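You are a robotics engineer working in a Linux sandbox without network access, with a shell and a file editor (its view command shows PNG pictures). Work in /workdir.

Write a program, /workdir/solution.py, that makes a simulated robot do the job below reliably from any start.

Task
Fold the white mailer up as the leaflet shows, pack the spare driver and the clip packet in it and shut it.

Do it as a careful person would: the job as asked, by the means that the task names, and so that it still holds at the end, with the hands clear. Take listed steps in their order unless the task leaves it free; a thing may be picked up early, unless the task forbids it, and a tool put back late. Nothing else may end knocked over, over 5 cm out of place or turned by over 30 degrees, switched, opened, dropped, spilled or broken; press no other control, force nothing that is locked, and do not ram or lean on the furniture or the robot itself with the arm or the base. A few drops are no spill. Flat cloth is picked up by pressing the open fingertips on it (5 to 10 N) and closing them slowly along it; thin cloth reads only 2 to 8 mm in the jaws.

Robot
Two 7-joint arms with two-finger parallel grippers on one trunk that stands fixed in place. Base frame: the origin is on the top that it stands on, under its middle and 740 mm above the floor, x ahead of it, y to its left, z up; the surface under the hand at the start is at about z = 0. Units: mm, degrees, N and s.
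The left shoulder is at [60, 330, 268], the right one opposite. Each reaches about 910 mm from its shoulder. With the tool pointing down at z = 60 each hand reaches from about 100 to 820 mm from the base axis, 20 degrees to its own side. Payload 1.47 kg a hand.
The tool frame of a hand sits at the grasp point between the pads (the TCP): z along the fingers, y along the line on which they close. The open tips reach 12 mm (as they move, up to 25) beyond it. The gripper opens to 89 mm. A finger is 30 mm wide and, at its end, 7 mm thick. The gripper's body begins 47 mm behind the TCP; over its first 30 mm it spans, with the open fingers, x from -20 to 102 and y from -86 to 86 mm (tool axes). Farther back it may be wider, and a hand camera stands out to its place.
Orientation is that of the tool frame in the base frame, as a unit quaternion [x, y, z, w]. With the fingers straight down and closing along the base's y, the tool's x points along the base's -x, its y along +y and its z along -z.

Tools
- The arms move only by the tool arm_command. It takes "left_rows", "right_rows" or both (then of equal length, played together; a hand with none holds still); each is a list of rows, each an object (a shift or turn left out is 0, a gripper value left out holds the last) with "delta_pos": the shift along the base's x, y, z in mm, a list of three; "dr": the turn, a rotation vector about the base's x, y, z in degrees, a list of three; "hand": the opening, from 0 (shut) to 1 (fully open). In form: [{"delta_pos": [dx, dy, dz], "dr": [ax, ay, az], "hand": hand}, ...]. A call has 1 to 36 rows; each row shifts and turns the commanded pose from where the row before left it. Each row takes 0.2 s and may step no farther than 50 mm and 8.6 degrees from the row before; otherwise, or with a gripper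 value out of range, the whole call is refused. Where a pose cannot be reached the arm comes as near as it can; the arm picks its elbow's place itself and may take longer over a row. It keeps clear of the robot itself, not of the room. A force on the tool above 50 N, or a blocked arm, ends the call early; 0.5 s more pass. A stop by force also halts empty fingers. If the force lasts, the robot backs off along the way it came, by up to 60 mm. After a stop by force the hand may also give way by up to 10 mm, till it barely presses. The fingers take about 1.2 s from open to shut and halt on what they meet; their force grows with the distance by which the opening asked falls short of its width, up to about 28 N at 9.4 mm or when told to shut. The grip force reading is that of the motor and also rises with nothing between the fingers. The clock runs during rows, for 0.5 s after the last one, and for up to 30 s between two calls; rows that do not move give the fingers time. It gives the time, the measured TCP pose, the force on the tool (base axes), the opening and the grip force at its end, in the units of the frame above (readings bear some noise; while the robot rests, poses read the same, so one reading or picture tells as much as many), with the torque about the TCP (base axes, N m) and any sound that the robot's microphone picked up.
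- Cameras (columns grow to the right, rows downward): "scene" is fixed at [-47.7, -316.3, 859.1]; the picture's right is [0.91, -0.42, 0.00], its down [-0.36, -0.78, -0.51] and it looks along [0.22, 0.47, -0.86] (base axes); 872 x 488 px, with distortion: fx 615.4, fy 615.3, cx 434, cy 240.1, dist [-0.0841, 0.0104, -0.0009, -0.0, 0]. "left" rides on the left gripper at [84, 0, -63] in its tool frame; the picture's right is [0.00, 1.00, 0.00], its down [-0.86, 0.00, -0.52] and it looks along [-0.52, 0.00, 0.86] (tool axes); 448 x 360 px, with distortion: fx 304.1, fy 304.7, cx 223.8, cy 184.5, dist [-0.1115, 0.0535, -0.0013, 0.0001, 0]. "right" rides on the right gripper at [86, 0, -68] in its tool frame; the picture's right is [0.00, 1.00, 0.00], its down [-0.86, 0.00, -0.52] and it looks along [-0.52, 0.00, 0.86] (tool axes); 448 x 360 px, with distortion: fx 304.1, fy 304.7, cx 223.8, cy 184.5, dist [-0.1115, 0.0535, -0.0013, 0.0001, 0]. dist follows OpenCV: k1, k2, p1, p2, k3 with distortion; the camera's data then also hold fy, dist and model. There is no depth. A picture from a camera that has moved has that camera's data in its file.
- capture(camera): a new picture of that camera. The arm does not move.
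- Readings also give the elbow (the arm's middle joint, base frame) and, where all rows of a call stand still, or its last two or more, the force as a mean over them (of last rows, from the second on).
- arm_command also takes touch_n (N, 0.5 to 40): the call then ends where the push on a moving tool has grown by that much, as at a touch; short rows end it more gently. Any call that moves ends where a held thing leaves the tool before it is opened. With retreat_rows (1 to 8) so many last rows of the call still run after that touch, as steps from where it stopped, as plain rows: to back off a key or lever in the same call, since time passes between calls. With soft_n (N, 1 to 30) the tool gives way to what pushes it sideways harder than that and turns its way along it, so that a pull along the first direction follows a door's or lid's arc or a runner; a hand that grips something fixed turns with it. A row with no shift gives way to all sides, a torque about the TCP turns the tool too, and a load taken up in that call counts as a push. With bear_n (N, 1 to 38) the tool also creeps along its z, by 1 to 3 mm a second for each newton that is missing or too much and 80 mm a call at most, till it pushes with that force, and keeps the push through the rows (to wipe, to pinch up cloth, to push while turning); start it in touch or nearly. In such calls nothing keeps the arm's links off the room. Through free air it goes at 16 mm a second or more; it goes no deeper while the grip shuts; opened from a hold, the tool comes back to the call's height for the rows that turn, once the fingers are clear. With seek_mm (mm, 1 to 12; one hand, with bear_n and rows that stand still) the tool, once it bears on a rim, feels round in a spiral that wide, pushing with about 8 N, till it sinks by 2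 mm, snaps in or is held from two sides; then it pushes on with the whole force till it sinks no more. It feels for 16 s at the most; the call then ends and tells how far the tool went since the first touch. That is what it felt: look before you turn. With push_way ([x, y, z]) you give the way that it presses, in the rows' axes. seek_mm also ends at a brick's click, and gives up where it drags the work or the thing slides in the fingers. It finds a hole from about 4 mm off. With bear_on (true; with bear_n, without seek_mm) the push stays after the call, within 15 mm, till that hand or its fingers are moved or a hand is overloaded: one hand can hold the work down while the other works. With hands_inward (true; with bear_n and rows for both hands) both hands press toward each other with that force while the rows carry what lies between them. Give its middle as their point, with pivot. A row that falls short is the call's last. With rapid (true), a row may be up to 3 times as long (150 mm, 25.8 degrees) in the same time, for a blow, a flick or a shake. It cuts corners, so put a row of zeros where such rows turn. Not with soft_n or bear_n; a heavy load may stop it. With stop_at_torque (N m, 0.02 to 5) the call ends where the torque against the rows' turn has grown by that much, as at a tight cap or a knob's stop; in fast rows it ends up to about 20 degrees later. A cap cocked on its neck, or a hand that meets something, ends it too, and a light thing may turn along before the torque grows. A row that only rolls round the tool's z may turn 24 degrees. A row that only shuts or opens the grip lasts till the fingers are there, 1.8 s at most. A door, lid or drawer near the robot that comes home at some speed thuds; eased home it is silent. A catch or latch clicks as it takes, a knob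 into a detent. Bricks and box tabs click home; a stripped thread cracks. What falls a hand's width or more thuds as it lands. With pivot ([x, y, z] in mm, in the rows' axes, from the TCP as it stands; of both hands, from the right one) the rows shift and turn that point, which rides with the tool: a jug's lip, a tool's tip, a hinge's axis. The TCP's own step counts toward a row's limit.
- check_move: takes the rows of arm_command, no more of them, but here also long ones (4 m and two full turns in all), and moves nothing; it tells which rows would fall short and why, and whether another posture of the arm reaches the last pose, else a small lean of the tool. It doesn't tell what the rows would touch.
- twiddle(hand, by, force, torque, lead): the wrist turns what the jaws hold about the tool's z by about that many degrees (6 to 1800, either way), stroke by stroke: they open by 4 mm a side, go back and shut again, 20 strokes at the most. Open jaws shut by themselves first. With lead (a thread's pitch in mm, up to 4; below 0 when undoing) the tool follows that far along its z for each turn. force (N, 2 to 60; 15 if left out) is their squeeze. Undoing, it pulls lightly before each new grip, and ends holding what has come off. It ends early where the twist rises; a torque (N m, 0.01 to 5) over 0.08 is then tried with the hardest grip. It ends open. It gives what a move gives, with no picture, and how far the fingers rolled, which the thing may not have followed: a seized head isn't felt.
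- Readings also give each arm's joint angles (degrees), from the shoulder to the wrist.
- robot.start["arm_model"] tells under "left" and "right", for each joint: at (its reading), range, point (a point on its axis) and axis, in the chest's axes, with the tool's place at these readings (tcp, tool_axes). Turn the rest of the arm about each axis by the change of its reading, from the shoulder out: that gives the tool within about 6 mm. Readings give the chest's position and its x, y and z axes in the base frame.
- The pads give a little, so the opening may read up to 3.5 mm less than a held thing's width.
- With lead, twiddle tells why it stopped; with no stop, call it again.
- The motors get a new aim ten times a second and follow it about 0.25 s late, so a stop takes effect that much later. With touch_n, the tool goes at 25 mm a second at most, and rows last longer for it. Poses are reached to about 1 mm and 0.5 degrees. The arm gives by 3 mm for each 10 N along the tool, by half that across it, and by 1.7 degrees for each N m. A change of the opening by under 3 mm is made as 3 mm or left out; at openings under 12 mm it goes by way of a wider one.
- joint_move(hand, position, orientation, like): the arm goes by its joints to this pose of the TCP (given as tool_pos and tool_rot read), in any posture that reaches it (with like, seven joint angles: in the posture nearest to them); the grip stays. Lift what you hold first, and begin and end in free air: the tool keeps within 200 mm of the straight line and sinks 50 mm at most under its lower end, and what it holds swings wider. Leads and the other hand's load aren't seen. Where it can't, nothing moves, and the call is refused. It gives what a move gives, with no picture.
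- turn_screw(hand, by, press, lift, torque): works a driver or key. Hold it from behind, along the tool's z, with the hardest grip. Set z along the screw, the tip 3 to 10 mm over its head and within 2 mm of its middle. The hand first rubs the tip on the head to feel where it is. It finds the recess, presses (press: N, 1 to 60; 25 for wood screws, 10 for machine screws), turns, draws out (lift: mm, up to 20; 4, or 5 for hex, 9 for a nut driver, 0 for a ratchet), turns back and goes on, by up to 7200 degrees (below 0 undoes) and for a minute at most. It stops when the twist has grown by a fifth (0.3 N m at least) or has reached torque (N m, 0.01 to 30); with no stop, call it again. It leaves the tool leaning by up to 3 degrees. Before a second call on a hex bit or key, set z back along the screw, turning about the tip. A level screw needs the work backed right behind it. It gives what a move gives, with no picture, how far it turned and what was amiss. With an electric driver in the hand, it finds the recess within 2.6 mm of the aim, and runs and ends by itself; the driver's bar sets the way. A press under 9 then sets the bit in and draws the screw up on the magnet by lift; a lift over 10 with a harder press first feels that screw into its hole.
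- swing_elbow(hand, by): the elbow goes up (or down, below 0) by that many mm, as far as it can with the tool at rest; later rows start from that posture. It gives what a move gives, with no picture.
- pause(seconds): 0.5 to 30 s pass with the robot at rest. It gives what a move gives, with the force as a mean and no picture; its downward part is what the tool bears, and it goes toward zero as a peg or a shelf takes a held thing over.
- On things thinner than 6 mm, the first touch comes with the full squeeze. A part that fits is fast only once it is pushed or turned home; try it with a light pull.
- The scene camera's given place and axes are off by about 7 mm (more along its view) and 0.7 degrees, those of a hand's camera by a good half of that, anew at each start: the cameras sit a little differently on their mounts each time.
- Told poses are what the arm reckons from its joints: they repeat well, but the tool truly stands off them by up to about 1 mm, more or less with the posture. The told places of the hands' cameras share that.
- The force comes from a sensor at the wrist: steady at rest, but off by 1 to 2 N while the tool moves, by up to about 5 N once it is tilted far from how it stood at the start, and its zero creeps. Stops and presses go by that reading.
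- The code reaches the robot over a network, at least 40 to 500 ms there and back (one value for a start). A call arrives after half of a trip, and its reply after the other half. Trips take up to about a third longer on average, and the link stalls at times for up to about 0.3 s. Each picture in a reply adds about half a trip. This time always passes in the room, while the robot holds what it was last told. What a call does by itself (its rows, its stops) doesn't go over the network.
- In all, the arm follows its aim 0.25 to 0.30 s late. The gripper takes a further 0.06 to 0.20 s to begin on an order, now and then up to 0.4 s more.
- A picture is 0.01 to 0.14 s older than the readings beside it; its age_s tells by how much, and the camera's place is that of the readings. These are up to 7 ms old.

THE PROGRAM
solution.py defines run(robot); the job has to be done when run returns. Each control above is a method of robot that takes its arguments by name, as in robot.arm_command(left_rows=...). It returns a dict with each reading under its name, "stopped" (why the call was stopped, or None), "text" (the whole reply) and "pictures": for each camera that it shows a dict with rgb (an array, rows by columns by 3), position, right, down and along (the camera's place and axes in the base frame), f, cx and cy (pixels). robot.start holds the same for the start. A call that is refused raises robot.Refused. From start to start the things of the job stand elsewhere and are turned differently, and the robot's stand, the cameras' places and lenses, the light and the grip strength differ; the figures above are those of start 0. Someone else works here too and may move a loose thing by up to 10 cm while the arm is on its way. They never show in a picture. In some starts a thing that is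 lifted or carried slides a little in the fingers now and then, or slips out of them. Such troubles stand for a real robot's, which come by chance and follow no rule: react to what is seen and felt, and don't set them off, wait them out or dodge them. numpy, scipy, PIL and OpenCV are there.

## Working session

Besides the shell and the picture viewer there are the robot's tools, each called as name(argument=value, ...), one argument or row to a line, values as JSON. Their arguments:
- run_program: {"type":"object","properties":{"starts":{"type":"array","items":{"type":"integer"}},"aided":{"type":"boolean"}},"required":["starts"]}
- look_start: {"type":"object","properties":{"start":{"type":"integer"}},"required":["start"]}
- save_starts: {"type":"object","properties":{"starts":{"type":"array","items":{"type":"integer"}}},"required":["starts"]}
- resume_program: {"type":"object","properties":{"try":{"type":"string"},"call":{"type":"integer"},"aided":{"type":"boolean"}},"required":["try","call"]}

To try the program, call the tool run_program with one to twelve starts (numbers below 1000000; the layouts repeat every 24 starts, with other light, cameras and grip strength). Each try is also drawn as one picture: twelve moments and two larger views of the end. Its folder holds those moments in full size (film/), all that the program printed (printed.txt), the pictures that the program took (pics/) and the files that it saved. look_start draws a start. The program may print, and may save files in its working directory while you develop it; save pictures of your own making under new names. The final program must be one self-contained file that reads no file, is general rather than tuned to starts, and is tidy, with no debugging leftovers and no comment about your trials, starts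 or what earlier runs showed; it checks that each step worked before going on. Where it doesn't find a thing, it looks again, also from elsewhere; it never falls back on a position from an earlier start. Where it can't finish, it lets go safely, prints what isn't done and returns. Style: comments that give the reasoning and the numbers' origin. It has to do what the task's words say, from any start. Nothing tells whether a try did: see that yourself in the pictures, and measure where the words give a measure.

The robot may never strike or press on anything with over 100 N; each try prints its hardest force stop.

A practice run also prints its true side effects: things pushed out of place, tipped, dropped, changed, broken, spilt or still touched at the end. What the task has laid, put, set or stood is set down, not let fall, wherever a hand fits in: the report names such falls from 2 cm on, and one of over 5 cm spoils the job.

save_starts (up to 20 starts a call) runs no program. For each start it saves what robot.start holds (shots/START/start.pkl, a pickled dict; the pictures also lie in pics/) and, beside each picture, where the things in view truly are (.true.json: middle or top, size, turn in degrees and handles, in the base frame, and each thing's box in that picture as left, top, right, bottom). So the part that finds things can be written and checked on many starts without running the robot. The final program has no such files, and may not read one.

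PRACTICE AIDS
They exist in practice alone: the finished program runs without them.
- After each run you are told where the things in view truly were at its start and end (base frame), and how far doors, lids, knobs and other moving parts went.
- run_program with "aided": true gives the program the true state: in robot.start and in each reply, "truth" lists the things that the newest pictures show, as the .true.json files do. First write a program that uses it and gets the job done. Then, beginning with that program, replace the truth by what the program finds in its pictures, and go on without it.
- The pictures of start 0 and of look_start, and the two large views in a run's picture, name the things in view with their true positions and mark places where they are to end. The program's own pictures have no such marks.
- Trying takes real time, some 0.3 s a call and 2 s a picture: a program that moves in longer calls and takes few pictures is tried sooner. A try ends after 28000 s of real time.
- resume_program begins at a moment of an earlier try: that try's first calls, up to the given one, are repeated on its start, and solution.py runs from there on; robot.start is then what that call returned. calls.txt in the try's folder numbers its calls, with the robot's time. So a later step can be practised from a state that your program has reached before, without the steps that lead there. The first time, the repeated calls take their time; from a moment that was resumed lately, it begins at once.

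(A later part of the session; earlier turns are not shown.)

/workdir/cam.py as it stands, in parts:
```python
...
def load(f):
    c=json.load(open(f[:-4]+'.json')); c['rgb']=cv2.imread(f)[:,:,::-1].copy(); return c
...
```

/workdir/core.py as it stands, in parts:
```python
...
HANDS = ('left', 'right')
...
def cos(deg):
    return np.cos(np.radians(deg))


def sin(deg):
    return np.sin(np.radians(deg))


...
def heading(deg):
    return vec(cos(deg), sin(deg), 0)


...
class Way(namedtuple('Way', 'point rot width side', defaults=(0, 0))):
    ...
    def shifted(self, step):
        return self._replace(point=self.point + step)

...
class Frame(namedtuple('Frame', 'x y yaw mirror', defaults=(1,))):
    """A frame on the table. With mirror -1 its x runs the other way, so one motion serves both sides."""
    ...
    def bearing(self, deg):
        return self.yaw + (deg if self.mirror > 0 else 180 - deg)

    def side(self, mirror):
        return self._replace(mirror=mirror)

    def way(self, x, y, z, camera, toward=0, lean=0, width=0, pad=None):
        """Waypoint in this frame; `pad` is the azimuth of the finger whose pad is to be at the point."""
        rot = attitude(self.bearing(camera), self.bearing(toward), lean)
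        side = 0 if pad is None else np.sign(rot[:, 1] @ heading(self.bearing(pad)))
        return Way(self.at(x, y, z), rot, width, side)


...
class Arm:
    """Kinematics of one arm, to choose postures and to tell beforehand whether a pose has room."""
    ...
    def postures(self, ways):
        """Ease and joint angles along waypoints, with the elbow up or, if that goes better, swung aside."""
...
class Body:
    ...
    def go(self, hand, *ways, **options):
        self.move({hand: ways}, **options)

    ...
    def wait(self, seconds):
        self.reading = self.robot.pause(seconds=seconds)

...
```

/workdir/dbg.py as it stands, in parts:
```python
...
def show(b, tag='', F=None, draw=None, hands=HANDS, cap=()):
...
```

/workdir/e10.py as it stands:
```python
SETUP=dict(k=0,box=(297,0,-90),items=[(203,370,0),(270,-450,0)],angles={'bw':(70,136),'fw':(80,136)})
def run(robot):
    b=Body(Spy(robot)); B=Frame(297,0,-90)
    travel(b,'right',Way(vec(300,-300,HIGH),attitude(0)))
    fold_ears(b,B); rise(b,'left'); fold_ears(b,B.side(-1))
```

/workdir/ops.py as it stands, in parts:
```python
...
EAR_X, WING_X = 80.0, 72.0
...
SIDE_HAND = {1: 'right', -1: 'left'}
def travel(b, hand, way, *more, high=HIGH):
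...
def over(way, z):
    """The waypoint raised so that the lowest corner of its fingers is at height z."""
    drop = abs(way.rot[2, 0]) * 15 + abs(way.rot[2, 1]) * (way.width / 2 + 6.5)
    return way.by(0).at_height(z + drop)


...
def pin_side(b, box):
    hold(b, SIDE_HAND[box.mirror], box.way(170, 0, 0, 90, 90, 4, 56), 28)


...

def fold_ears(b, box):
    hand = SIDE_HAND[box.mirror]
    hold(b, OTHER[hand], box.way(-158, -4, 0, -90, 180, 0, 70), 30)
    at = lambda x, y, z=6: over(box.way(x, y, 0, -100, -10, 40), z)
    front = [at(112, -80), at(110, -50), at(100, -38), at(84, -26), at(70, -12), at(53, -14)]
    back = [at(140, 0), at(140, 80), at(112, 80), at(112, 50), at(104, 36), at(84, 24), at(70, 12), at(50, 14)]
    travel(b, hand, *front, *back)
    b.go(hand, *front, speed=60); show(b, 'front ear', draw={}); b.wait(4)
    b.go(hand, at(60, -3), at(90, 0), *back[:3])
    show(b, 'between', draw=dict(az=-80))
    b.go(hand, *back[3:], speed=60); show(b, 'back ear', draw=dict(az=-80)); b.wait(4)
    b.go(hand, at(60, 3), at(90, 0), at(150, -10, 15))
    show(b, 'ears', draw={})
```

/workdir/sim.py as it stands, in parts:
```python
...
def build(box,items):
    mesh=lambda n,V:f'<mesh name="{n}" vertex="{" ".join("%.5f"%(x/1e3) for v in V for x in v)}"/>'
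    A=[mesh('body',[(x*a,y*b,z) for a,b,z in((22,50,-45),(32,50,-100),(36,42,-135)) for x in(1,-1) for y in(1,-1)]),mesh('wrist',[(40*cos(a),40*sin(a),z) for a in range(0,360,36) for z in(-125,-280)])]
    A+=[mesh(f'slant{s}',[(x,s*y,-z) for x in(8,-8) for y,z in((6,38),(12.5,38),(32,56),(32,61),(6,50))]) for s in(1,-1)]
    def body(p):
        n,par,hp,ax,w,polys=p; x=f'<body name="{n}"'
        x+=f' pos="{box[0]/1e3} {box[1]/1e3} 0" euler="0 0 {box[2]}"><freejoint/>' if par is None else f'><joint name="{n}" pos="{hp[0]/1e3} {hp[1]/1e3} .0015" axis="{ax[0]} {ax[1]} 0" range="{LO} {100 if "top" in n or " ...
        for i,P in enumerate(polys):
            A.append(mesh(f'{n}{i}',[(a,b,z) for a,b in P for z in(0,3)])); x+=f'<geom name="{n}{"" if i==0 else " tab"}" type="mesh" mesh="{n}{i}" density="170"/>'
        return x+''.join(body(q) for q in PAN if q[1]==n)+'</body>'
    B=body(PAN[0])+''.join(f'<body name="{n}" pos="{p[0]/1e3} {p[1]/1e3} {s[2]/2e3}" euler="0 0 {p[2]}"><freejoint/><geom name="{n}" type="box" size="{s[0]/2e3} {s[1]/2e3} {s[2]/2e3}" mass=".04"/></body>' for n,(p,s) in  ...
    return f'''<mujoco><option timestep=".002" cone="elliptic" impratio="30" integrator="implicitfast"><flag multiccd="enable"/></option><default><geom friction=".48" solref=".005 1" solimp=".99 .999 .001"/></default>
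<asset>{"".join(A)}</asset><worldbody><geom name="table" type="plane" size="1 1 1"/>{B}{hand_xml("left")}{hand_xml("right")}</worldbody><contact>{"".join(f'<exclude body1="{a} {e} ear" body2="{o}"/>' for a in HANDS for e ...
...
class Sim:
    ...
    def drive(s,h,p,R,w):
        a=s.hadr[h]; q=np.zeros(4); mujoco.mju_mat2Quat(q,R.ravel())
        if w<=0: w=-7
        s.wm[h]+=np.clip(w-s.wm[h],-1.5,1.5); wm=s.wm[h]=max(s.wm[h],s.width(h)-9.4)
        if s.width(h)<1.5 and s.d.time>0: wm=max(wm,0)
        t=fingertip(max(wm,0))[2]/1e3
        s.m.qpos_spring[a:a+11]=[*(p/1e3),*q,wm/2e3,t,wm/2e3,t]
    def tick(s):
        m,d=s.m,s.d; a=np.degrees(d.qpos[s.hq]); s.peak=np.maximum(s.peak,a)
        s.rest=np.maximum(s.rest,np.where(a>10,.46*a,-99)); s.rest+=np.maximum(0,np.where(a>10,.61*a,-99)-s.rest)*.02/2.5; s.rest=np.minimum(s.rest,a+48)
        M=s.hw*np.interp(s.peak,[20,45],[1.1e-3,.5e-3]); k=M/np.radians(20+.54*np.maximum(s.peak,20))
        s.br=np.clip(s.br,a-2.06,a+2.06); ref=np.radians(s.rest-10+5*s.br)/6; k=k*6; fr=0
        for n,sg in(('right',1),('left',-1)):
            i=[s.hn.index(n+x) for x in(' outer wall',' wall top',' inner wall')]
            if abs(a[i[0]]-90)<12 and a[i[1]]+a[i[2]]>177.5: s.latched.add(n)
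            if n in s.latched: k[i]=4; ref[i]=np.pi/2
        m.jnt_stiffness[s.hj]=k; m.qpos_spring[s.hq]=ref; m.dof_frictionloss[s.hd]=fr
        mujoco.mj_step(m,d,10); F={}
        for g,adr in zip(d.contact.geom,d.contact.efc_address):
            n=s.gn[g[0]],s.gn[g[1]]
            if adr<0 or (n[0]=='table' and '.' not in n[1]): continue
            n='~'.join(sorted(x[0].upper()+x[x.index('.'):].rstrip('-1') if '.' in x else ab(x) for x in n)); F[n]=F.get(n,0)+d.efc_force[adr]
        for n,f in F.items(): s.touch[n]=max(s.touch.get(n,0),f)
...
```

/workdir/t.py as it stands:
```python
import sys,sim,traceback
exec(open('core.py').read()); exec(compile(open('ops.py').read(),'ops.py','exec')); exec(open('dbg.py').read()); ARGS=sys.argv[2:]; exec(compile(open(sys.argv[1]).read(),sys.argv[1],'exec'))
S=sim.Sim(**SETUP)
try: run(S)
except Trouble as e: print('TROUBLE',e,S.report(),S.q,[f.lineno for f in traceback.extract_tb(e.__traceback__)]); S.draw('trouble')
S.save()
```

View /workdir/pics/s.png

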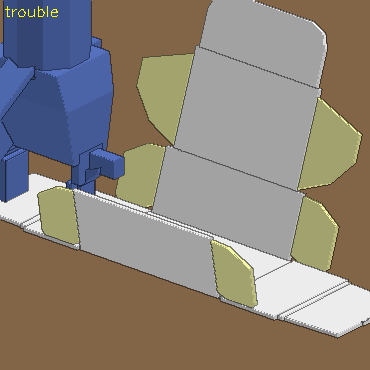

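```bash
cd /workdir && cat > t_ik.py <<'E'
import pickle
exec(open('core.py').read()); exec(open('ops.py').read()); np.set_printoptions(precision=0,suppress=True,linewidth=200)
st=pickle.load(open('shots/0/start.pkl','rb')); A={h:Arm(st['arm_model'][h],np.array(st['chest position'])) for h in HANDS}
print(A['right'].limits.T)
B=Frame(297,0,-90)
for cam,tw,lean in ((-100,-10,40),(-90,0,40),(-90,0,30),(-70,0,40),(-70,20,40),(90,0,40),(0,0,30)):
    print(cam,tw,lean)
    for p in ((112,-80,6),(112,-80,255),(53,-14,6),(140,80,6)):
        e,q=A['right'].postures([B.way(*p,cam,tw,lean)]); print('   ',p,round(e,2),q and q[0])
E
python3 t_ik.py
```

```text
[[-175. -116. -175.   -3. -175.  -95. -175.]
 [ 175.  118.  175.  181.  175.  178.  175.]]
-100 -10 40
    (112, -80, 6) 0 None
    (112, -80, 255) 0.73 [   8.  -81.   11.  170.   48.   78. -163.]
    (53, -14, 6) 0.45 [ 138.  -40. -114.  174.   -1.  -30. -157.]
    (140, 80, 6) 0 None
-90 0 40
    (112, -80, 6) 0 None
    (112, -80, 255) 0.76 [  26.  -72.   -3.  168.   36.   69. -164.]
    (53, -14, 6) 0.24 [ 129.  -42. -108.  171.    3.  -16. -171.]
    (140, 80, 6) 0 None
-90 0 30
    (112, -80, 6) 0 None
    (112, -80, 255) 1 [  34.  -66.   -2.  163.   25.   68. -153.]
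    (53, -14, 6) 0.75 [ 133.  -27. -102.  169.    1.   -9. -155.]
    (140, 80, 6) 0 None
-70 0 40
    (112, -80, 6) 0.47 [ 87. -18. -52. 174. 109.  20.  87.]
    (112, -80, 255) 0.9 [ -5. -73.  14. 165.  54.  89. 158.]
    (53, -14, 6) 0 None
    (140, 80, 6) 1 [ 27.   9. -14. 152.  80.  41. 101.]
-70 20 40
    (112, -80, 6) 0.79 [ 49.  -7. -20. 170.  78.  38. 116.]
    (112, -80, 255) 0.9 [-14. -57.  19. 155.  52.  98. 154.]
    (53, -14, 6) 0 None
    (140, 80, 6) 1 [ 17.  14.  -6. 143.  59.  50. 120.]
90 0 40
    (112, -80, 6) 0.28 [ 18. -13.  20. 177. 108.  36. -64.]
    (112, -80, 255) 0.94 [ 25. -72.  -2. 168.  36.  70.  15.]
    (53, -14, 6) 1 [ 83.   3. -44. 160. 107.  33. -62.]
    (140, 80, 6) 1 [ 28.   9. -15. 152.  80.  42. -59.]
0 0 30
    (112, -80, 6) 0.41 [ 36. -15.  15. 175. 103.  22.  43.]
    (112, -80, 255) 1 [ 34. -66.  -2. 163.  25.  68. 117.]
    (53, -14, 6) 0.83 [ 88.   1. -40. 158.  97.  21.  45.]
    (140, 80, 6) 1 [ 34.   6. -13. 152.  72.  31.  45.]
```

```bash
cd /workdir && python3 - <<'E'
s=open('ops.py').read()
a=s.index("def fold_ears")
s=s[:a]+'''def fold_ears(b, box):
    hand = SIDE_HAND[box.mirror]
    pin_side(b, box.side(-box.mirror))
    at = lambda x, y, width, z=7: over(box.way(x, y, 0, 0, -90, 3, width), z)
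    back = [at(150, 29, 84), at(121, 29, 84), at(116, 6, 64), at(100, 0, 46), at(148, 0, 30)]
    front = [at(148, -58, 30), at(121, -58, 30), at(116, -28, 20), at(102, -23, 0), at(138, -20, 20), at(138, 0, 54, 14)]
    both = [at(110, 0, 50, 20), at(90, 0, 34, 24), at(66, 0, 28, 24), at(44, 0, 30, 24)]
    travel(b, hand, back[0].shifted(heading(box.bearing(0)) * 20), *back, *front, *both)
    b.go(hand, *back[:2], speed=70); show(b, 'behind', draw=dict(az=20))
    b.go(hand, *back[2:4], speed=70); show(b, 'back ear')
    b.go(hand, *back[4:], *front[:4], speed=70); show(b, 'front ear')
    b.go(hand, *front[4:], speed=70); show(b, 'between', draw={})
    b.go(hand, *both, speed=60); show(b, 'both', draw=dict(az=-20), cap=['scene']); b.wait(4)
    b.go(hand, at(46, 0, 0, 24), at(140, 0, 0, 24))
    show(b, 'ears', draw={}, cap=['scene', hand])
'''
s=s.replace("box.way(170, 0, 0, 90, 90, 4, 56), 28)","box.way(166, 0, 0, 0, 90, 0, 66), 28)")
open('ops.py','w').write(s)
E
sed -i "s/rise(b,'left'); //" e10.py
python3 t.py e10.py
```

```text
behind [#12 15s/2] box(297 0 -90 t1) bw=69 fw=80 row=-2 L(-166 0 3)f(-0.0 0.0 23.8)w66 R(121 29 10)f(0.9 -0.1 0.0)w84
       L.finger~liw:18 L.finger~lwt:12 R.body~rlw:0.5 R.finger~row:0.6 R.link~rlw:1.4 !right sing=13
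back ear [#13 16s/2] box(297 0 -90 t1) bw=92 fw=80 l=-2 rbe=72 rlw=-9 row=-2 L(-166 0 3)f(-1.3 0.1 23.9)w66 R(105 -0 10)f(14.9 -0.1 4.7)w46
       L.finger~liw:18 L.finger~lwt:12 R.body~rlw:2 R.finger~rbe:2 R.finger~row:0.3 R.knuckle~rfe:12 R.knuckle~rlw:4 R.link~rlw:1.1 R.pad~rbe:3 !right sing=14
front ear [#14 20s/3] box(299 4 -90) bw=76 fw=87 l=-3 rbe=35 rfe=38 rlw=-8 L(-166 -1 3)f(-10.9 2.2 23.9)w66 R(114 -27 8)f(23.2 -5.0 3.3)w14
       L.finger~liw:18 L.finger~lwt:17 R.body~rlw:3 R.finger~rbe:1.5 R.finger~rfe:9 R.knuckle~rfe:11 R.knuckle~rlw:7 R.pad~rfe:58
between [#15 22s/4] box(303 4 -88) bw=75 fw=82 l=-3 rbe=35 rfe=20 rlw=-8 L(-164 0 3)f(-6.0 1.8 23.9)w66 R(142 -11 16)f(-0.0 -0.0 -0.0)w54
       L.finger~liw:16 L.finger~lwt:15 R.finger~rfe:6 R.pad~rfe:50
both [#16 25s/5] box(303 3 -88) bw=61 fw=62 l=-3 rbe=48 rfe=144 rlw=-8 L(-165 0 3)f(-5.2 1.4 23.9)w66 R(47 -7 25)f(0.3 0.5 0.3)w30
       L.finger~liw:16 L.finger~lwt:10 R.finger~rfe:8 R.rib~rbe:9 R.rib~rfe:1.3
ears [#18 31s/6] box(302 3 -88) bw=61 fw=65 l=-3 rbe=47 rfe=64 rlw=-8 L(-165 1 3)f(-4.4 1.2 23.9)w66 R(143 -10 24)f(0.0 -0.0 -0.0)w0
       L.finger~liw:15 L.finger~lwt:9 R.finger~rfe:0.5 R.rib~rfe:0.9
behind [#30 45s/7] box(311 -6 -92) bw=85 fw=65 l=-3 rbe=47 rfe=64 rlw=-8 L(-136 11 13)f(-24.6 2.0 8.0)w85 R(165 -9 2)f(11.5 -1.6 27.8)w66
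       L.body~llw:0.1 L.finger~lbe:30 L.finger~liw:15 L.finger~lwt:9 R.finger~riw:27 R.finger~rwt:33 R.pad~riw:8 R.pad~rwt:12 !left sing=13
back ear [#31 47s/8] box(311 -7 -92) bw=70 fw=65 lbe=65 lfe=-4 l=-3 rbe=47 rfe=64 rlw=-8 L(-107 -18 9)f(-0.9 -0.4 0.2)w46 R(163 -9 2)f(11.1 -1.6 27.9)w66
       L.finger~lbe:26 L.rib~lbe:1.0 L.rib~lfe:0.9 R.finger~riw:17 R.finger~row:7 R.finger~rwt:14 !left sing=14
front ear [#32 51s/10] box(300 -11 -88) bw=70 fw=87 lbe=34 lfe=44 l=-3 rbe=47 rfe=64 rlw=-8 L(-119 -23 7)f(-15.1 -1.5 1.8)w9 R(158 -8 2)f(8.0 -0.1 27.6)w66
       L.finger~lfe:29 L.pad~lfe:64 L.rib~lbe:0.5 R.finger~riw:20 R.finger~row:28 R.finger~rwt:16 R.pad~riw:2.0 R.pad~row:19 R.pad~rwt:3
between [#33 53s/11] box(302 -10 -88) bw=70 fw=82 lbe=34 lfe=21 l=-3 rbe=47 rfe=64 rlw=-8 L(-148 0 16)f(-0.0 -0.0 -0.0)w54 R(157 -10 2)f(4.1 -0.2 27.5)w66
       L.finger~lfe:11 L.pad~lfe:40 R.finger~riw:19 R.finger~row:13 R.finger~rwt:11
both [#34 55s/13] box(300 -10 -88) bw=54 fw=66 lbe=121 lfe=136 l=-3 rbe=47 rfe=64 rlw=-8 L(-54 -1 25)f(-0.4 0.2 0.7)w30 R(157 -8 2)f(3.8 0.1 27.9)w66
       L.finger~lbe:15 L.finger~lfe:27 L.rib~lbe:0.7 L.rib~lfe:28 R.finger~riw:18 R.finger~row:13 R.finger~rwt:9
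ears [#36 61s/13] box(300 -10 -88) bw=55 fw=68 lbe=71 lfe=80 l=-3 rbe=47 rfe=64 rlw=-8 L(-150 2 24)f(-0.0 0.0 -0.0)w0 R(157 -8 2)f(3.3 -0.0 27.9)w66
       L.rib~lbe:0.5 L.rib~lfe:0.8 R.finger~riw:12 R.finger~row:10 R.finger~rwt:6
```

View /workdir/pics/s.png

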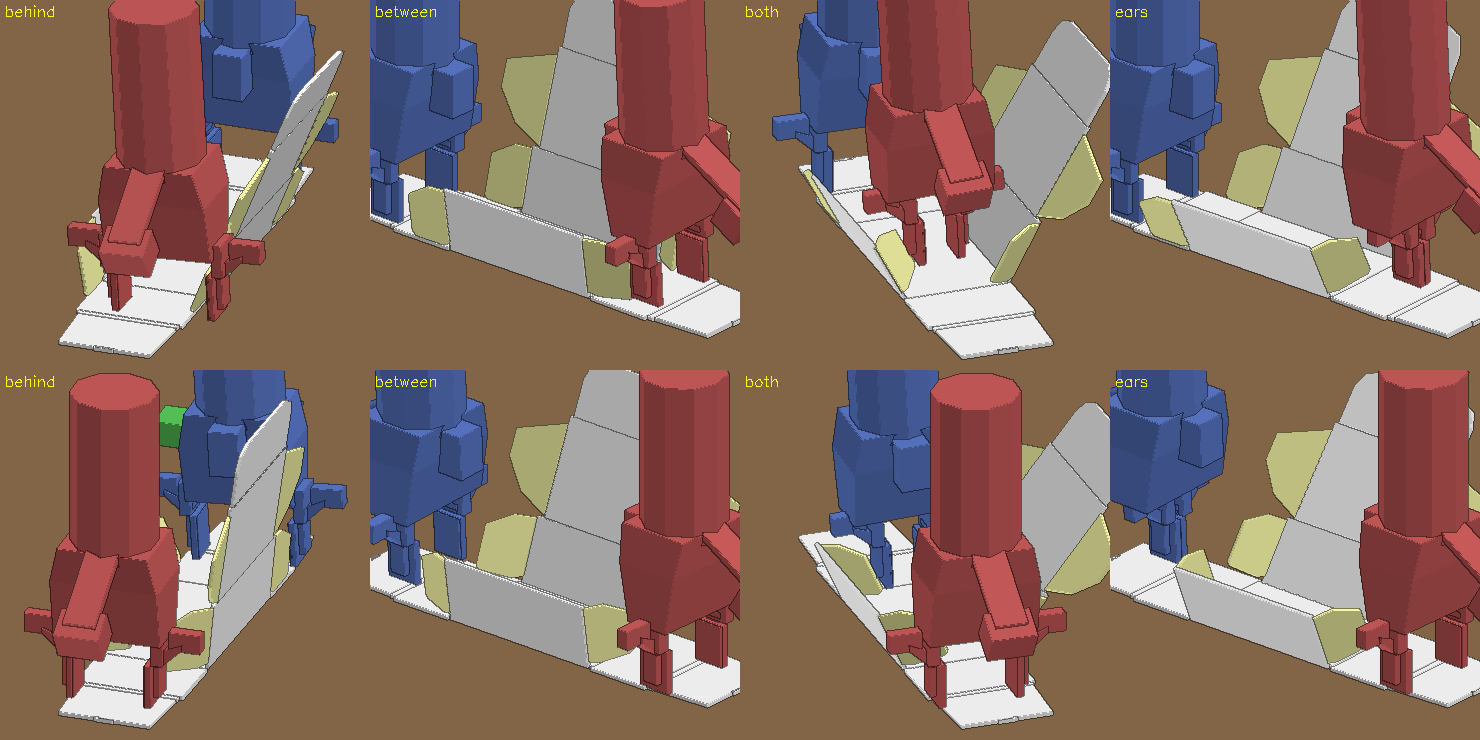

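```bash
cd /workdir && python3 - <<'E'
s=open('ops.py').read()
a=s.index("def fold_ears")
s=s[:a]+'''def fold_ears(b, box):
    hand = SIDE_HAND[box.mirror]
    pin_side(b, box.side(-box.mirror))
    at = lambda x, y, lean=38, width=0: over(box.way(x, y, 0, 0, 0, lean, width), 6)
    back = [at(150, 84), at(114, 84), at(114, 46), at(104, 28), at(86, 20), at(150, 20)]
    front = [at(155, -82, 15), at(118, -82, 15), at(117, -46, 20), at(106, -28, 25), at(88, -20, 30), at(140, -20, 30)]
    both = [at(140, 0, 35, 46), at(105, 0, 38, 42), at(85, 0, 38, 28), at(62, 0, 38, 24), at(50, 0, 38, 36)]
    travel(b, hand, *back, *front, *both)
    b.go(hand, *back[:2], speed=70); show(b, 'behind', draw=dict(az=20))
    b.go(hand, *back[2:5], speed=70); show(b, 'back ear')
    b.go(hand, *back[5:], *front[:5], speed=70); show(b, 'front ear')
    b.go(hand, *front[5:], both[0], speed=70); show(b, 'between', draw={})
    b.go(hand, *both, speed=60); show(b, 'both', draw=dict(az=-100,el=50), cap=['scene']); b.wait(4)
    b.go(hand, at(52, 0), at(140, 0))
    show(b, 'ears', draw={}, cap=['scene', hand])
'''
open('ops.py','w').write(s)
E
sed -i "s/'bw':(70/'bw':(78/" e10.py
python3 t.py e10.py
```

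```text
behind [#11 13s/1] box(297 0 -90) bw=76 fw=80 L(-166 0 3)f(-0.0 0.0 23.8)w66 R(114 84 15)f(-0.0 -0.0 0.0)w0
       L.finger~liw:18 L.finger~lwt:12
back ear [#12 14s/2] box(278 5 -97 t1) bw=106 fw=80 llw=-5 l=-7 rbe=20 row=-4 L(-163 -1 3)f(-3.8 -1.5 23.9)w66 R(90 52 16)f(13.7 5.4 2.3)w0
       L.block~llw:0.8 L.finger~liw:21 L.finger~low:31 L.finger~lwt:17 L.pad~liw:3 L.pad~low:31 L.pad~lwt:1.6 R.finger~bw:12 R.finger~rbe:9 R.rib~rbe:9 rbe~row:8
front ear [#13 19s/3] box(274 8 -98 t1) bw=74 fw=79 llw=-4 l=-6 rbe=11 rfe=18 row=-3 L(-161 1 3)f(-4.9 -0.5 23.9)w66 R(95 16 14)f(0.0 0.0 0.0)w0
       L.block~llw:0.5 L.finger~liw:15 L.finger~low:11 L.finger~lwt:10 L.pad~liw:2 L.pad~low:1.5 L.pad~lwt:0.2 R.finger~bw:11 R.finger~rbe:4 R.finger~rfe:19 R.rib~rbe:1.9 rbe~row:2 !right limit=3
between [#14 22s/3] box(274 8 -98 t1) bw=74 fw=79 llw=-4 l=-6 rbe=11 rfe=18 row=-3 L(-161 1 3)f(-4.7 -0.5 23.9)w66 R(143 43 15)f(0.0 -0.0 0.0)w46
       L.finger~liw:13 L.finger~low:7 L.finger~lwt:4
both [#15 24s/4] box(268 19 -100 t1) bw=101 fw=79 llw=-13 l=-8 rbe=11 rfe=18 rlw=-56 row=-4 L(-154 2 3)f(-12.6 -2.0 23.9)w66 R(66 41 17)f(8.8 1.2 3.4)w36
       L.body~llw:8 L.finger~liw:23 L.finger~low:14 L.finger~lwt:24 L.pad~liw:6 L.pad~low:4 L.pad~lwt:1.6 R.block~rlw:14 R.body~rlw:25 R.finger~b:8 R.finger~row:20 R.pad~bw:26 R.pad~rbe:3 lbe~low:8 lfe~low:8
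ears [#17 30s/6] box(258 -46 -98 t1) bw=89 fw=79 llw=-13 low=-3 rbe=-8 rfe=17 rlw=-36 L(-211 10 2)f(11.9 2.1 21.1)w66 R(82 50 15)f(-15.7 -3.5 -0.9)w4
       L.body~llw:5 L.finger~liw:29 L.finger~low:22 L.finger~lwt:19 L.pad~liw:29 L.pad~low:6 L.pad~lwt:12 R.block~rlw:4 R.body~rlw:12 R.finger~b:9 R.link~rbe:2 R.pad~bw:53 R.pad~rbe:31
behind [#30 46s/9] box(362 -67 -84) bw=169 lbe=-60 liw=-6 llw=-13 low=6 lwt=-6 l=16 rbe=-60 rlw=3 tf=-8 L(-178 38 15)f(-0.0 0.0 0.2)w0 R(91 -78 9)f(-0.2 -5.8 42.6)w65
       L.block~liw:1.9 L.finger~liw:32 L.finger~t:29 L.pad~liw:13 R.body~rlw:0.6 R.body~tf:4 R.finger~l:1.0 R.finger~rlw:44 R.finger~row:11 R.link~tf:3 R.pad~bw:48 R.pad~fw:6 R.pad~l:1.0 R.pad~rbe:37 R.pad~rlw:23 R.pad~row:12 R.pad~tf:1.6 b~lbe:123 b~rbe:123 fw~l:4 fw~tf:9 lbe~low:9 rbe~row:26 rfe~rlw:6 !left leaflet=-13
back ear [#31 47s/9] box(362 -67 -84) bw=169 lbe=-60 liw=-3 llw=-13 low=4 lwt=-5 l=16 rbe=-60 rlw=3 tf=-8 L(-157 -29 16)f(-0.5 0.3 1.5)w0 R(91 -78 9)f(0.1 -5.6 42.6)w65
       L.finger~liw:5 R.finger~rlw:43 b~lbe:124 b~rbe:124 fw~l:4 fw~tf:4 rfe~rlw:6 !left leaflet=1
front ear [#32 52s/10] box(362 -67 -84) bw=169 lbe=-60 liw=-4 llw=-13 low=5 lwt=-5 l=16 rbe=-60 rlw=3 tf=-8 L(-163 -68 14)f(0.0 -0.0 0.0)w0 R(92 -78 9)f(0.7 -5.1 42.5)w65
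       L.finger~liw:2 R.finger~rlw:43 b~lbe:124 b~rbe:124 fw~l:4 fw~tf:4 rfe~rlw:6 !left limit=3
between [#33 55s/10] box(362 -67 -84) bw=169 lbe=-60 liw=-4 llw=-13 low=5 lwt=-5 l=16 rbe=-60 rlw=3 tf=-8 L(-213 -43 15)f(-0.0 -0.0 0.0)w46 R(92 -78 9)f(0.8 -4.9 42.5)w65
       R.finger~rlw:43 b~lbe:124 b~rbe:124 fw~l:3 fw~tf:4 rfe~rlw:6
both [#34 57s/11] box(362 -67 -84) bw=169 lbe=-60 liw=-3 llw=-13 low=4 lwt=-5 l=16 rbe=-60 rlw=3 tf=-8 L(-128 -52 17)f(-13.8 2.0 3.9)w36 R(92 -78 9)f(1.2 -4.7 42.4)w65
       L.finger~liw:3 L.finger~llw:4 L.finger~low:2 L.finger~lwt:2 L.pad~llw:7 R.finger~rlw:43 b~lbe:130 b~rbe:130 fw~l:5 fw~tf:5 rfe~rlw:6
ears [#36 63s/13] box(362 -67 -84) bw=169 lbe=-60 liw=-3 llw=-9 low=4 lwt=-5 l=16 rbe=-60 rlw=3 tf=-8 L(-213 -43 15)f(-0.0 0.0 -0.0)w0 R(92 -78 9)f(2.3 -4.3 42.5)w66
       L.finger~liw:4 L.finger~llw:4 L.finger~low:3 L.finger~lwt:3 L.pad~llw:8 R.finger~rlw:43 b~lbe:130 b~rbe:130 fw~l:5 fw~tf:5 rfe~rlw:7
```

```bash
cd /workdir && python3 - <<'E'
s=open('sim.py').read()
s=s.replace("        s.m.qpos_spring[a:a+11]=[","        for g in(1,-1): s.m.geom(f'{h}.knuckle{g}').pos[1:]=g*(.0345-max(wm,0)*.085e-3),-.0635+.0244-t\n        s.m.qpos_spring[a:a+11]=[")
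s=s.replace('<flag multiccd="enable"/>','<flag multiccd="enable" midphase="disable"/>').replace("[1.1e-3,.5e-3]","[1.1e-3,.8e-3]")
open('sim.py','w').write(s)
s=open('ops.py').read()
a=s.index("def fold_ears")
s=s[:a]+'''def fold_ears(b, box):
    hand = SIDE_HAND[box.mirror]
    pin_side(b, box.side(-box.mirror))
    at = lambda x, y, z, width=0, lean=0: box.way(x, y, z, 0, -90, lean, width, pad=90)
    front = [at(128, -80, 13), at(128, -46, 13), at(116, -28, 13), at(94, -19, 13), at(70, -13, 20), at(44, -15, 20)]
    back = [at(150, 0, 20), at(150, 70, 6, 84), at(128, 70, 6, 84), at(126, 36, 6, 84), at(106, 15, 6, 84)]
    more = [at(104, 12, 24, 0, 15), at(68, 12, 24, 0, 15), at(44, 19, 24, 0, 15)]
    travel(b, hand, *front, *back, *more)
    b.go(hand, *front, speed=70); show(b, 'front ear', draw={}); b.wait(4)
    b.go(hand, at(50, -2, 20), at(110, -5, 20), *back[:3], speed=90); show(b, 'behind', draw=dict(az=20))
    b.go(hand, *back[3:], speed=70); show(b, 'back ear', draw=dict(az=20))
    b.go(hand, *more, speed=70); show(b, 'more', draw={}, cap=['scene']); b.wait(4)
    b.go(hand, at(50, 4, 24, 0, 15), at(140, 4, 24, 0, 15))
    show(b, 'ears', cap=['scene', hand])
'''
s=s.replace("box.way(166, 0, 0, 0, 90, 0, 66), 28)","box.way(170, -5, 0, 0, 90, 0, 60), 30)")
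open('ops.py','w').write(s)
E
python3 t.py e10.py
```

```text
front ear [#12 15s/2] box(297 0 -90) bw=78 fw=72 rfe=140 L(-170 -5 2)f(-0.1 0.0 29.6)w60 R(44 -15 20)f(0.3 0.9 0.5)w0
       L.finger~liw:30 R.finger~rfe:4 R.link~rfe:5 R.rib~rfe:3
behind [#14 24s/4] box(297 0 -90) bw=68 fw=73 rfe=64 L(-170 -5 2)f(-0.1 0.0 29.6)w60 R(128 28 6)f(0.0 -0.2 -0.0)w84
       L.finger~liw:30 R.body~rlw:0.9 R.finger~rfe:0.7 R.rib~rfe:1.0
back ear [#15 25s/4] box(297 0 -90) bw=89 fw=73 rbe=75 rfe=64 rlw=-5 L(-170 -5 2)f(-0.1 -0.0 29.6)w60 R(106 -27 6)f(1.2 0.7 0.1)w84
       L.finger~liw:30 R.body~rlw:1.1 R.finger~rbe:2 R.pad~rbe:3 !right sing=13
more [#16 29s/5] box(302 1 -88) bw=76 fw=73 rbe=41 rfe=77 rlw=-5 L(-170 -4 2)f(-0.8 1.1 29.6)w60 R(45 12 24)f(-0.0 -0.0 -0.0)w0
       L.finger~liw:30 L.finger~lwt:3 R.finger~rbe:2 R.finger~rfe:0.5 R.link~rfe:0.1 R.pad~row:5 !right sing=7
ears [#18 34s/6] box(302 1 -88) bw=76 fw=73 rbe=41 rfe=62 rlw=-5 L(-170 -4 2)f(-0.9 1.0 29.6)w60 R(141 -6 24)f(0.0 -0.0 -0.0)w0
       L.finger~liw:30 L.finger~lwt:3 R.rib~rfe:1.3 !right sing=6
front ear [#30 51s/8] box(302 1 -88) bw=76 fw=71 lfe=146 rbe=41 rfe=62 rlw=-5 L(-44 -18 20)f(-0.3 0.8 0.5)w0 R(171 -16 2)f(0.2 0.3 29.7)w60
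       L.finger~lfe:3 L.finger~liw:30 L.finger~lwt:3 L.link~lfe:6 L.rib~lfe:3 R.finger~riw:30 R.pad~riw:8
behind [#32 59s/9] box(301 1 -88) bw=68 fw=72 lfe=66 rbe=40 rfe=62 rlw=-5 L(-126 28 6)f(-0.0 -0.2 -0.0)w84 R(171 -15 2)f(0.0 0.2 29.7)w60
       L.body~llw:1.0 L.rib~lfe:8 R.finger~riw:30 R.pad~riw:8
back ear [#33 61s/10] box(300 1 -88) bw=89 fw=72 lbe=77 lfe=66 llw=-6 l=-2 rbe=40 rfe=62 rlw=-5 L(-106 -26 6)f(-1.2 0.7 0.1)w84 R(171 -14 2)f(0.1 0.2 29.7)w60
       L.body~llw:1.5 L.finger~lbe:3 L.pad~lbe:3 R.finger~riw:28 R.pad~riw:8 !left sing=13
more [#34 64s/11] box(300 1 -88) bw=67 fw=72 lbe=132 lfe=86 llw=-6 l=-2 rbe=40 rfe=62 rlw=-5 L(-43 17 24)f(-0.4 -1.0 0.4)w0 R(171 -14 2)f(0.2 0.3 29.7)w60
       L.finger~lbe:3 L.finger~lfe:0.5 L.finger~low:0.5 L.knuckle~lfe:3 L.link~lfe:0.5 L.rib~lbe:1.7 R.finger~riw:28 R.pad~riw:8 !left sing=7
ears [#36 70s/12] box(301 1 -88) bw=68 fw=72 lbe=77 lfe=86 llw=-6 l=-2 rbe=40 rfe=62 rlw=-5 L(-139 5 24)f(-0.0 0.0 -0.0)w0 R(171 -15 2)f(0.3 0.4 29.7)w60
       L.finger~lbe:1.1 R.finger~riw:28 R.pad~riw:8 !left sing=6
```

```bash
cd /workdir && python3 - <<'E'
s=open('ops.py').read()
a=s.index("def fold_ears")
s=s[:a]+'''def fold_ears(b, box):
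    hand = SIDE_HAND[box.mirror]
    pin_side(b, box.side(-box.mirror))
    at = lambda x, y, z, width=0: box.way(x, y, z, 0, 0, 0, width, pad=90)
    front = [at(128, -80, 16), at(128, -46, 16), at(116, -28, 16), at(94, -19, 20), at(150, -19, 20)]
    back = [at(150, 70, 7, 84), at(128, 70, 7, 84), at(126, 36, 7, 84), at(108, 17, 7, 60), at(150, 17, 7, 60)]
    thin = lambda x, y: box.way(x, y, 26, -90)
    both = [thin(135, 20), thin(104, 12), thin(128, -4), thin(128, -16), thin(100, -10), thin(84, 0), thin(54, 0)]
    travel(b, hand, *front, *back, *both)
    b.go(hand, *front, speed=70); show(b, 'front ear', draw={})
    b.go(hand, *back, speed=70); show(b, 'back ear', draw=dict(az=20), cap=['scene'])
    b.go(hand, *both, speed=70); show(b, 'both', draw={}, cap=['scene'])
    for y in (-11, 11):
        b.go(hand, thin(48, y), speed=50); show(b, 'more'); b.wait(3)
    b.go(hand, thin(52, 0), thin(140, 0), speed=60)
    show(b, 'ears', cap=['scene', hand], draw={})
'''
open('ops.py','w').write(s)
E
python3 t.py e10.py
```

```text
TROUBLE a pose is out of reach L.finger~liw:30 {'left': array([ 34.6,  -4.2,  -0. , 167.1,  -0. ,  17.1, 124.6]), 'right': array([  7.1, -48.4,  -0. , 147.2,  -0. ,  81.2,   7.1])} [4, 5, 168, 19, 322]
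```

```bash
cd /workdir && sed -i "s/box.way(x, y, z, 0, 0, 0, width, pad=90)/box.way(x, y, z, 180, 0, 0, width, pad=90)/" ops.py && python3 t.py e10.py
```

```text
front ear [#12 15s/1] box(297 0 -90) bw=78 fw=82 rfe=44 L(-170 -5 2)f(-0.0 0.0 29.6)w60 R(150 -19 20)f(0.0 -0.0 -0.0)w0
       L.finger~liw:30 R.finger~rfe:3 R.rib~rfe:2
back ear [#13 20s/2] box(297 0 -90) bw=79 fw=80 rbe=32 rfe=43 rlw=-5 L(-170 -5 2)f(-0.0 -0.0 29.6)w60 R(150 -13 7)f(0.0 0.0 -0.0)w60
       L.finger~liw:30 R.body~rlw:1.2 R.finger~rbe:3 R.finger~rfe:1.1 R.pad~rbe:3
both [#14 25s/3] box(296 0 -90) bw=71 fw=76 rbe=33 rfe=59 rlw=-5 L(-170 -4 2)f(-0.2 -0.1 29.6)w60 R(54 1 26)f(0.0 -0.0 -0.0)w0
       L.finger~liw:30 R.finger~rbe:4 R.finger~rfe:5 R.rib~rbe:3 R.rib~rfe:6
more [#15 26s/3] box(296 0 -90) bw=71 fw=76 rbe=33 rfe=57 rlw=-5 L(-170 -4 2)f(-0.2 -0.1 29.6)w60 R(48 -10 26)f(0.0 -0.0 0.0)w0
       L.finger~liw:30
more [#17 30s/4] box(296 0 -90) bw=71 fw=76 rbe=33 rfe=57 rlw=-5 L(-170 -4 2)f(-0.2 -0.1 29.6)w60 R(48 12 26)f(0.0 0.0 -0.0)w0
       L.finger~liw:30
ears [#19 35s/4] box(296 0 -90) bw=71 fw=76 rbe=33 rfe=57 rlw=-5 L(-170 -4 2)f(-0.1 -0.1 29.6)w60 R(140 1 26)f(-0.0 -0.0 0.0)w0
       L.finger~liw:30
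front ear [#31 52s/5] box(297 0 -90) bw=71 fw=82 lfe=44 rbe=33 rfe=57 rlw=-5 L(-150 -19 20)f(-0.0 -0.0 -0.0)w0 R(170 -5 2)f(0.0 0.0 29.6)w60
       L.finger~lfe:4 L.finger~liw:30 L.rib~lfe:1.9 R.finger~riw:30
back ear [#32 57s/6] box(296 0 -90) bw=79 fw=79 lbe=32 lfe=44 llw=-5 rbe=33 rfe=57 rlw=-5 L(-150 -12 7)f(-0.0 0.0 -0.0)w60 R(170 -4 2)f(0.0 -0.0 29.6)w60
       L.body~llw:1.3 L.finger~lbe:3 L.finger~lfe:1.4 L.pad~lbe:3 R.finger~riw:30
both [#33 62s/7] box(296 -0 -90) bw=72 fw=76 lbe=33 lfe=58 llw=-5 rbe=33 rfe=57 rlw=-5 L(-54 1 26)f(-0.0 -0.0 -0.0)w0 R(170 -4 2)f(0.2 -0.1 29.6)w60
       L.finger~lbe:6 L.finger~lfe:5 L.rib~lbe:5 L.rib~lfe:6 R.finger~riw:30
more [#34 63s/7] box(296 -0 -90) bw=72 fw=76 lbe=33 lfe=57 llw=-5 rbe=33 rfe=57 rlw=-5 L(-48 -10 26)f(-0.0 -0.0 0.0)w0 R(170 -4 2)f(0.2 -0.1 29.6)w60
       R.finger~riw:30
more [#36 67s/8] box(296 -0 -90) bw=72 fw=76 lbe=33 lfe=57 llw=-5 rbe=33 rfe=57 rlw=-5 L(-48 12 26)f(-0.0 0.0 -0.0)w0 R(170 -4 2)f(0.2 -0.1 29.6)w60
       R.finger~riw:30
ears [#38 72s/8] box(296 -0 -90) bw=72 fw=76 lbe=33 lfe=57 llw=-5 rbe=33 rfe=57 rlw=-5 L(-140 1 26)f(0.0 -0.0 0.0)w0 R(170 -4 2)f(0.1 -0.1 29.6)w60
       R.finger~riw:30
```

```bash
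cd /workdir && python3 - <<'E'
s=open('ops.py').read()
a=s.index("def fold_ears")
s=s[:a]+'''def fold_ears(b, box):
    hand = SIDE_HAND[box.mirror]
    pin_side(b, box.side(-box.mirror))
    thin = lambda x, y: box.way(x, y, 14, -90)
    sweep = lambda end: [thin(EAR_X + 8 + 30 * cos(a), end * (35 - 30 * sin(a))) for a in range(30, 151, 20)]
    front = [thin(118, -82), thin(118, -50), thin(106, -36), thin(96, -18), *sweep(-1)[3:]]
    at = lambda x, y: box.way(x, y, 7, 180, 0, 0, 84, pad=90)
    back = [at(150, 70), at(128, 70), at(126, 36), at(110, 17), at(150, 17)]
    travel(b, hand, *front, *back)
    b.go(hand, *front, speed=70); show(b, 'front ear', draw={}, cap=['scene']); b.wait(3)
    b.go(hand, *sweep(-1)[:2:-1], thin(150, -5), speed=70); show(b, 'released')
    b.go(hand, box.way(150, -5, 14, 180, width=84), *back, speed=70); show(b, 'back ear', draw=dict(az=20))
    b.go(hand, thin(150, -5), thin(140, 22), *sweep(1), speed=70); show(b, 'more', draw={}, cap=['scene']); b.wait(3)
    b.go(hand, *sweep(1)[:2:-1], thin(150, 5), speed=70)
    show(b, 'ears', cap=['scene', hand], draw={})
'''
open('ops.py','w').write(s)
E
python3 t.py e10.py
```

```text
front ear [#12 15s/3] box(320 31 -84 t1) bw=78 fw=95 rfe=49 row=-3 L(-145 -13 2)f(-11.2 1.5 29.8)w60 R(97 -53 18)f(25.2 -0.7 11.6)w0
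       L.finger~liw:38 L.finger~low:25 L.finger~lwt:20 L.pad~liw:10 L.pad~low:5 L.pad~lwt:21 R.finger~rfe:8 R.link~rfe:12 R.slant~fw:37 R.slant~rfe:30 lbe~low:6 lfe~low:9 rfe~row:22
released [#14 20s/5] box(324 32 -82 t2) bw=78 fw=82 low=2 rfe=29 row=-5 L(-144 -12 2)f(-7.5 1.5 29.9)w60 R(176 -57 14)f(-0.0 0.0 0.0)w0
       L.finger~liw:8 L.finger~low:28 L.finger~lwt:11 L.pad~liw:1.3 L.pad~low:0.6 L.pad~lwt:3 R.link~rfe:12 R.slant~fw:23 R.slant~rfe:11 rfe~row:25
back ear [#15 26s/6] box(324 32 -82 t2) bw=78 fw=82 low=2 rfe=29 row=-5 L(-143 -12 2)f(-6.5 1.4 29.9)w60 R(173 -77 7)f(-0.0 0.0 -0.0)w84
       L.finger~liw:5 L.finger~low:23 L.finger~lwt:10
more [#16 31s/7] box(324 31 -82) bw=78 fw=78 rfe=103 L(-144 -12 2)f(-5.8 1.2 29.9)w60 R(92 -20 14)f(1.3 -0.0 0.9)w0
       L.finger~liw:5 L.finger~low:23 L.finger~lwt:10 R.link~rfe:0.2 R.rib~rfe:3 R.slant~rfe:15
ears [#18 36s/9] box(324 31 -82 t1) bw=78 fw=70 rfe=60 row=-2 L(-144 -12 2)f(-5.3 1.1 29.9)w60 R(176 -47 14)f(-0.0 0.0 0.0)w0
       L.finger~liw:4 L.finger~low:22 L.finger~lwt:5 R.link~rfe:0.7 R.slant~rfe:2
front ear [#30 53s/11] box(356 28 -91 t1) bw=78 fw=82 rfe=60 row=-2 L(-33 -80 14)f(-0.0 -0.0 0.0)w0 R(200 -60 1)f(1.3 1.7 28.7)w60
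       L.finger~fw:4 L.finger~lfe:4 L.finger~liw:5 L.finger~low:22 L.finger~lwt:5 R.finger~riw:19 R.pad~riw:12
released [#32 58s/12] box(357 28 -91 t1) bw=78 fw=88 rfe=60 row=-2 L(-121 -67 14)f(0.0 -0.4 0.0)w0 R(199 -61 1)f(0.7 1.2 28.7)w60
       L.finger~fw:1.3 L.finger~lfe:1.0 L.link~fw:0.6 R.finger~riw:19 R.pad~riw:12
back ear [#33 63s/13] box(371 21 -95) bw=78 fw=62 lfe=45 rfe=60 L(-120 -110 7)f(0.0 0.0 0.0)w84 R(202 -62 1)f(12.3 0.7 28.7)w60
       L.finger~lfe:31 L.link~lfe:9 L.rib~lfe:6 L.slant~lfe:9 R.finger~riw:20 R.pad~riw:12 lfe~low:8 rfe~row:7
more [#34 68s/14] box(376 -26 -91) bw=78 fw=62 lfe=140 rfe=60 L(-91 -61 15)f(-11.2 -1.8 2.8)w0 R(149 -81 1)f(8.7 0.2 28.8)w60
       L.knuckle~lfe:1.8 L.link~fw:9 L.link~lfe:8 L.rib~lfe:43 L.slant~lfe:14 R.finger~riw:46 R.finger~row:29 R.finger~rwt:66 R.finger~t:1.1 R.pad~riw:19 R.pad~row:11 R.pad~rwt:67
ears [#36 74s/15] box(376 -26 -91) bw=78 fw=61 lfe=83 rfe=60 L(-175 -77 14)f(0.0 0.0 0.0)w0 R(148 -81 1)f(7.4 0.2 28.9)w60
       L.link~fw:1.2 L.link~lfe:5 L.rib~lfe:10 L.slant~lfe:2 R.finger~riw:5 R.finger~row:16 R.finger~rwt:12 R.pad~row:4
```

```bash
cd /workdir && python3 - <<'E'
s=open('ops.py').read()
a=s.index("def fold_ears")
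s=s[:a]+'''def fold_ears(b, box):
    hand = SIDE_HAND[box.mirror]
    pin_side(b, box.side(-box.mirror))
    at = lambda x, y, z=21, lean=0, width=0: box.way(x, y, z, 0, 90, lean, width, pad=90)
    front = [at(128, -80, 16), at(128, -46, 16), at(116, -30, 18), at(96, -20), at(70, -16), at(46, -20)]
    hook = [at(x, y, 7, 0, 84) for x, y in ((150, 70), (128, 70), (126, 36), (108, 16), (150, 16))]
    back = [at(x, y, 21, 10) for x, y in ((142, 0), (142, 38), (122, 33), (108, 25), (94, 21), (70, 19), (46, 24))]
    travel(b, hand, *front, *hook, *back)
    b.go(hand, *front, speed=70); show(b, 'front ear', draw={}, cap=['scene']); b.wait(3)
    b.go(hand, at(70, -14), at(104, -16), at(150, -16), speed=70); show(b, 'released')
    b.go(hand, *hook, speed=70); show(b, 'back ear', draw=dict(az=20))
    b.go(hand, *back, speed=70); show(b, 'more', draw={}, cap=['scene']); b.wait(3)
    b.go(hand, at(70, 16, 21, 6), at(104, 16), at(150, 16), speed=70)
    show(b, 'ears', cap=['scene', hand], draw={})
'''
open('ops.py','w').write(s)
E
python3 t.py e10.py
```

```text
front ear [#12 15s/1] box(297 0 -90) bw=78 fw=71 rfe=147 L(-170 -5 2)f(-0.1 0.0 29.6)w60 R(46 -20 21)f(0.3 0.8 0.5)w0
       L.finger~liw:30 R.finger~rfe:4 R.link~rfe:4 R.rib~rfe:2
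released [#14 20s/2] box(297 0 -90) bw=78 fw=70 rfe=85 L(-170 -5 2)f(-0.1 0.0 29.6)w60 R(150 -16 21)f(0.0 -0.0 -0.0)w0
       L.finger~liw:30 R.finger~rfe:2 R.rib~rfe:2
back ear [#15 25s/3] box(297 0 -90) bw=79 fw=70 rbe=33 rfe=85 rlw=-5 L(-170 -5 2)f(-0.1 -0.0 29.6)w60 R(150 -26 7)f(-0.0 0.0 -0.0)w84
       L.finger~liw:30 R.body~rlw:1.2 R.finger~rbe:2 R.pad~rbe:3
more [#16 30s/4] box(297 0 -90) bw=60 fw=70 l=-2 rbe=150 rfe=85 rlw=-5 L(-170 -5 2)f(-0.1 -0.0 29.6)w60 R(46 24 21)f(0.3 -0.9 0.5)w0
       L.finger~liw:30 R.body~rlw:0.8 R.finger~rbe:5 R.rib~rbe:2
ears [#18 35s/5] box(297 0 -90) bw=62 fw=70 l=-2 rbe=86 rfe=85 rlw=-5 L(-170 -5 2)f(-0.1 0.0 29.6)w60 R(150 16 21)f(0.0 -0.0 -0.0)w0
       L.finger~liw:30 R.finger~rbe:2 R.rib~rbe:2.0
front ear [#30 51s/6] box(297 0 -90) bw=62 fw=71 lfe=147 l=-2 rbe=86 rfe=85 rlw=-5 L(-46 -20 21)f(-0.3 0.8 0.6)w0 R(170 -5 2)f(0.1 0.0 29.6)w60
       L.finger~lfe:3 L.finger~liw:30 L.link~lfe:4 L.rib~lfe:2 R.finger~riw:30
released [#32 57s/7] box(297 0 -90) bw=62 fw=71 lfe=85 l=-2 rbe=86 rfe=85 rlw=-5 L(-150 -16 21)f(-0.0 -0.0 -0.0)w0 R(170 -5 2)f(0.1 0.0 29.6)w60
       L.finger~lfe:3 L.rib~lfe:2 R.finger~riw:30
back ear [#33 61s/8] box(297 -2 -90) bw=79 fw=71 lbe=31 lfe=85 llw=-12 l=-4 rbe=86 rfe=85 rlw=-5 L(-152 -26 7)f(0.0 0.0 -0.0)w84 R(170 -5 2)f(5.9 -1.0 29.7)w60
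       L.body~llw:3 L.finger~lbe:26 L.pad~lbe:29 R.finger~riw:32 R.pad~riw:0.1
more [#34 66s/9] box(298 -2 -90) bw=64 fw=71 lbe=150 lfe=85 llw=-12 l=-5 rbe=86 rfe=85 rlw=-5 L(-48 23 21)f(-0.3 -0.9 0.6)w0 R(170 -6 2)f(4.8 -0.7 29.7)w60
       L.body~llw:0.7 L.finger~lbe:12 L.rib~lbe:2 R.finger~riw:30
ears [#36 72s/10] box(298 -2 -90) bw=65 fw=71 lbe=86 lfe=85 llw=-12 l=-5 rbe=86 rfe=85 rlw=-5 L(-152 15 21)f(-0.0 -0.0 -0.0)w0 R(169 -6 2)f(3.8 -0.6 29.7)w60
       L.finger~lbe:2 L.rib~lbe:2 R.finger~riw:30
```

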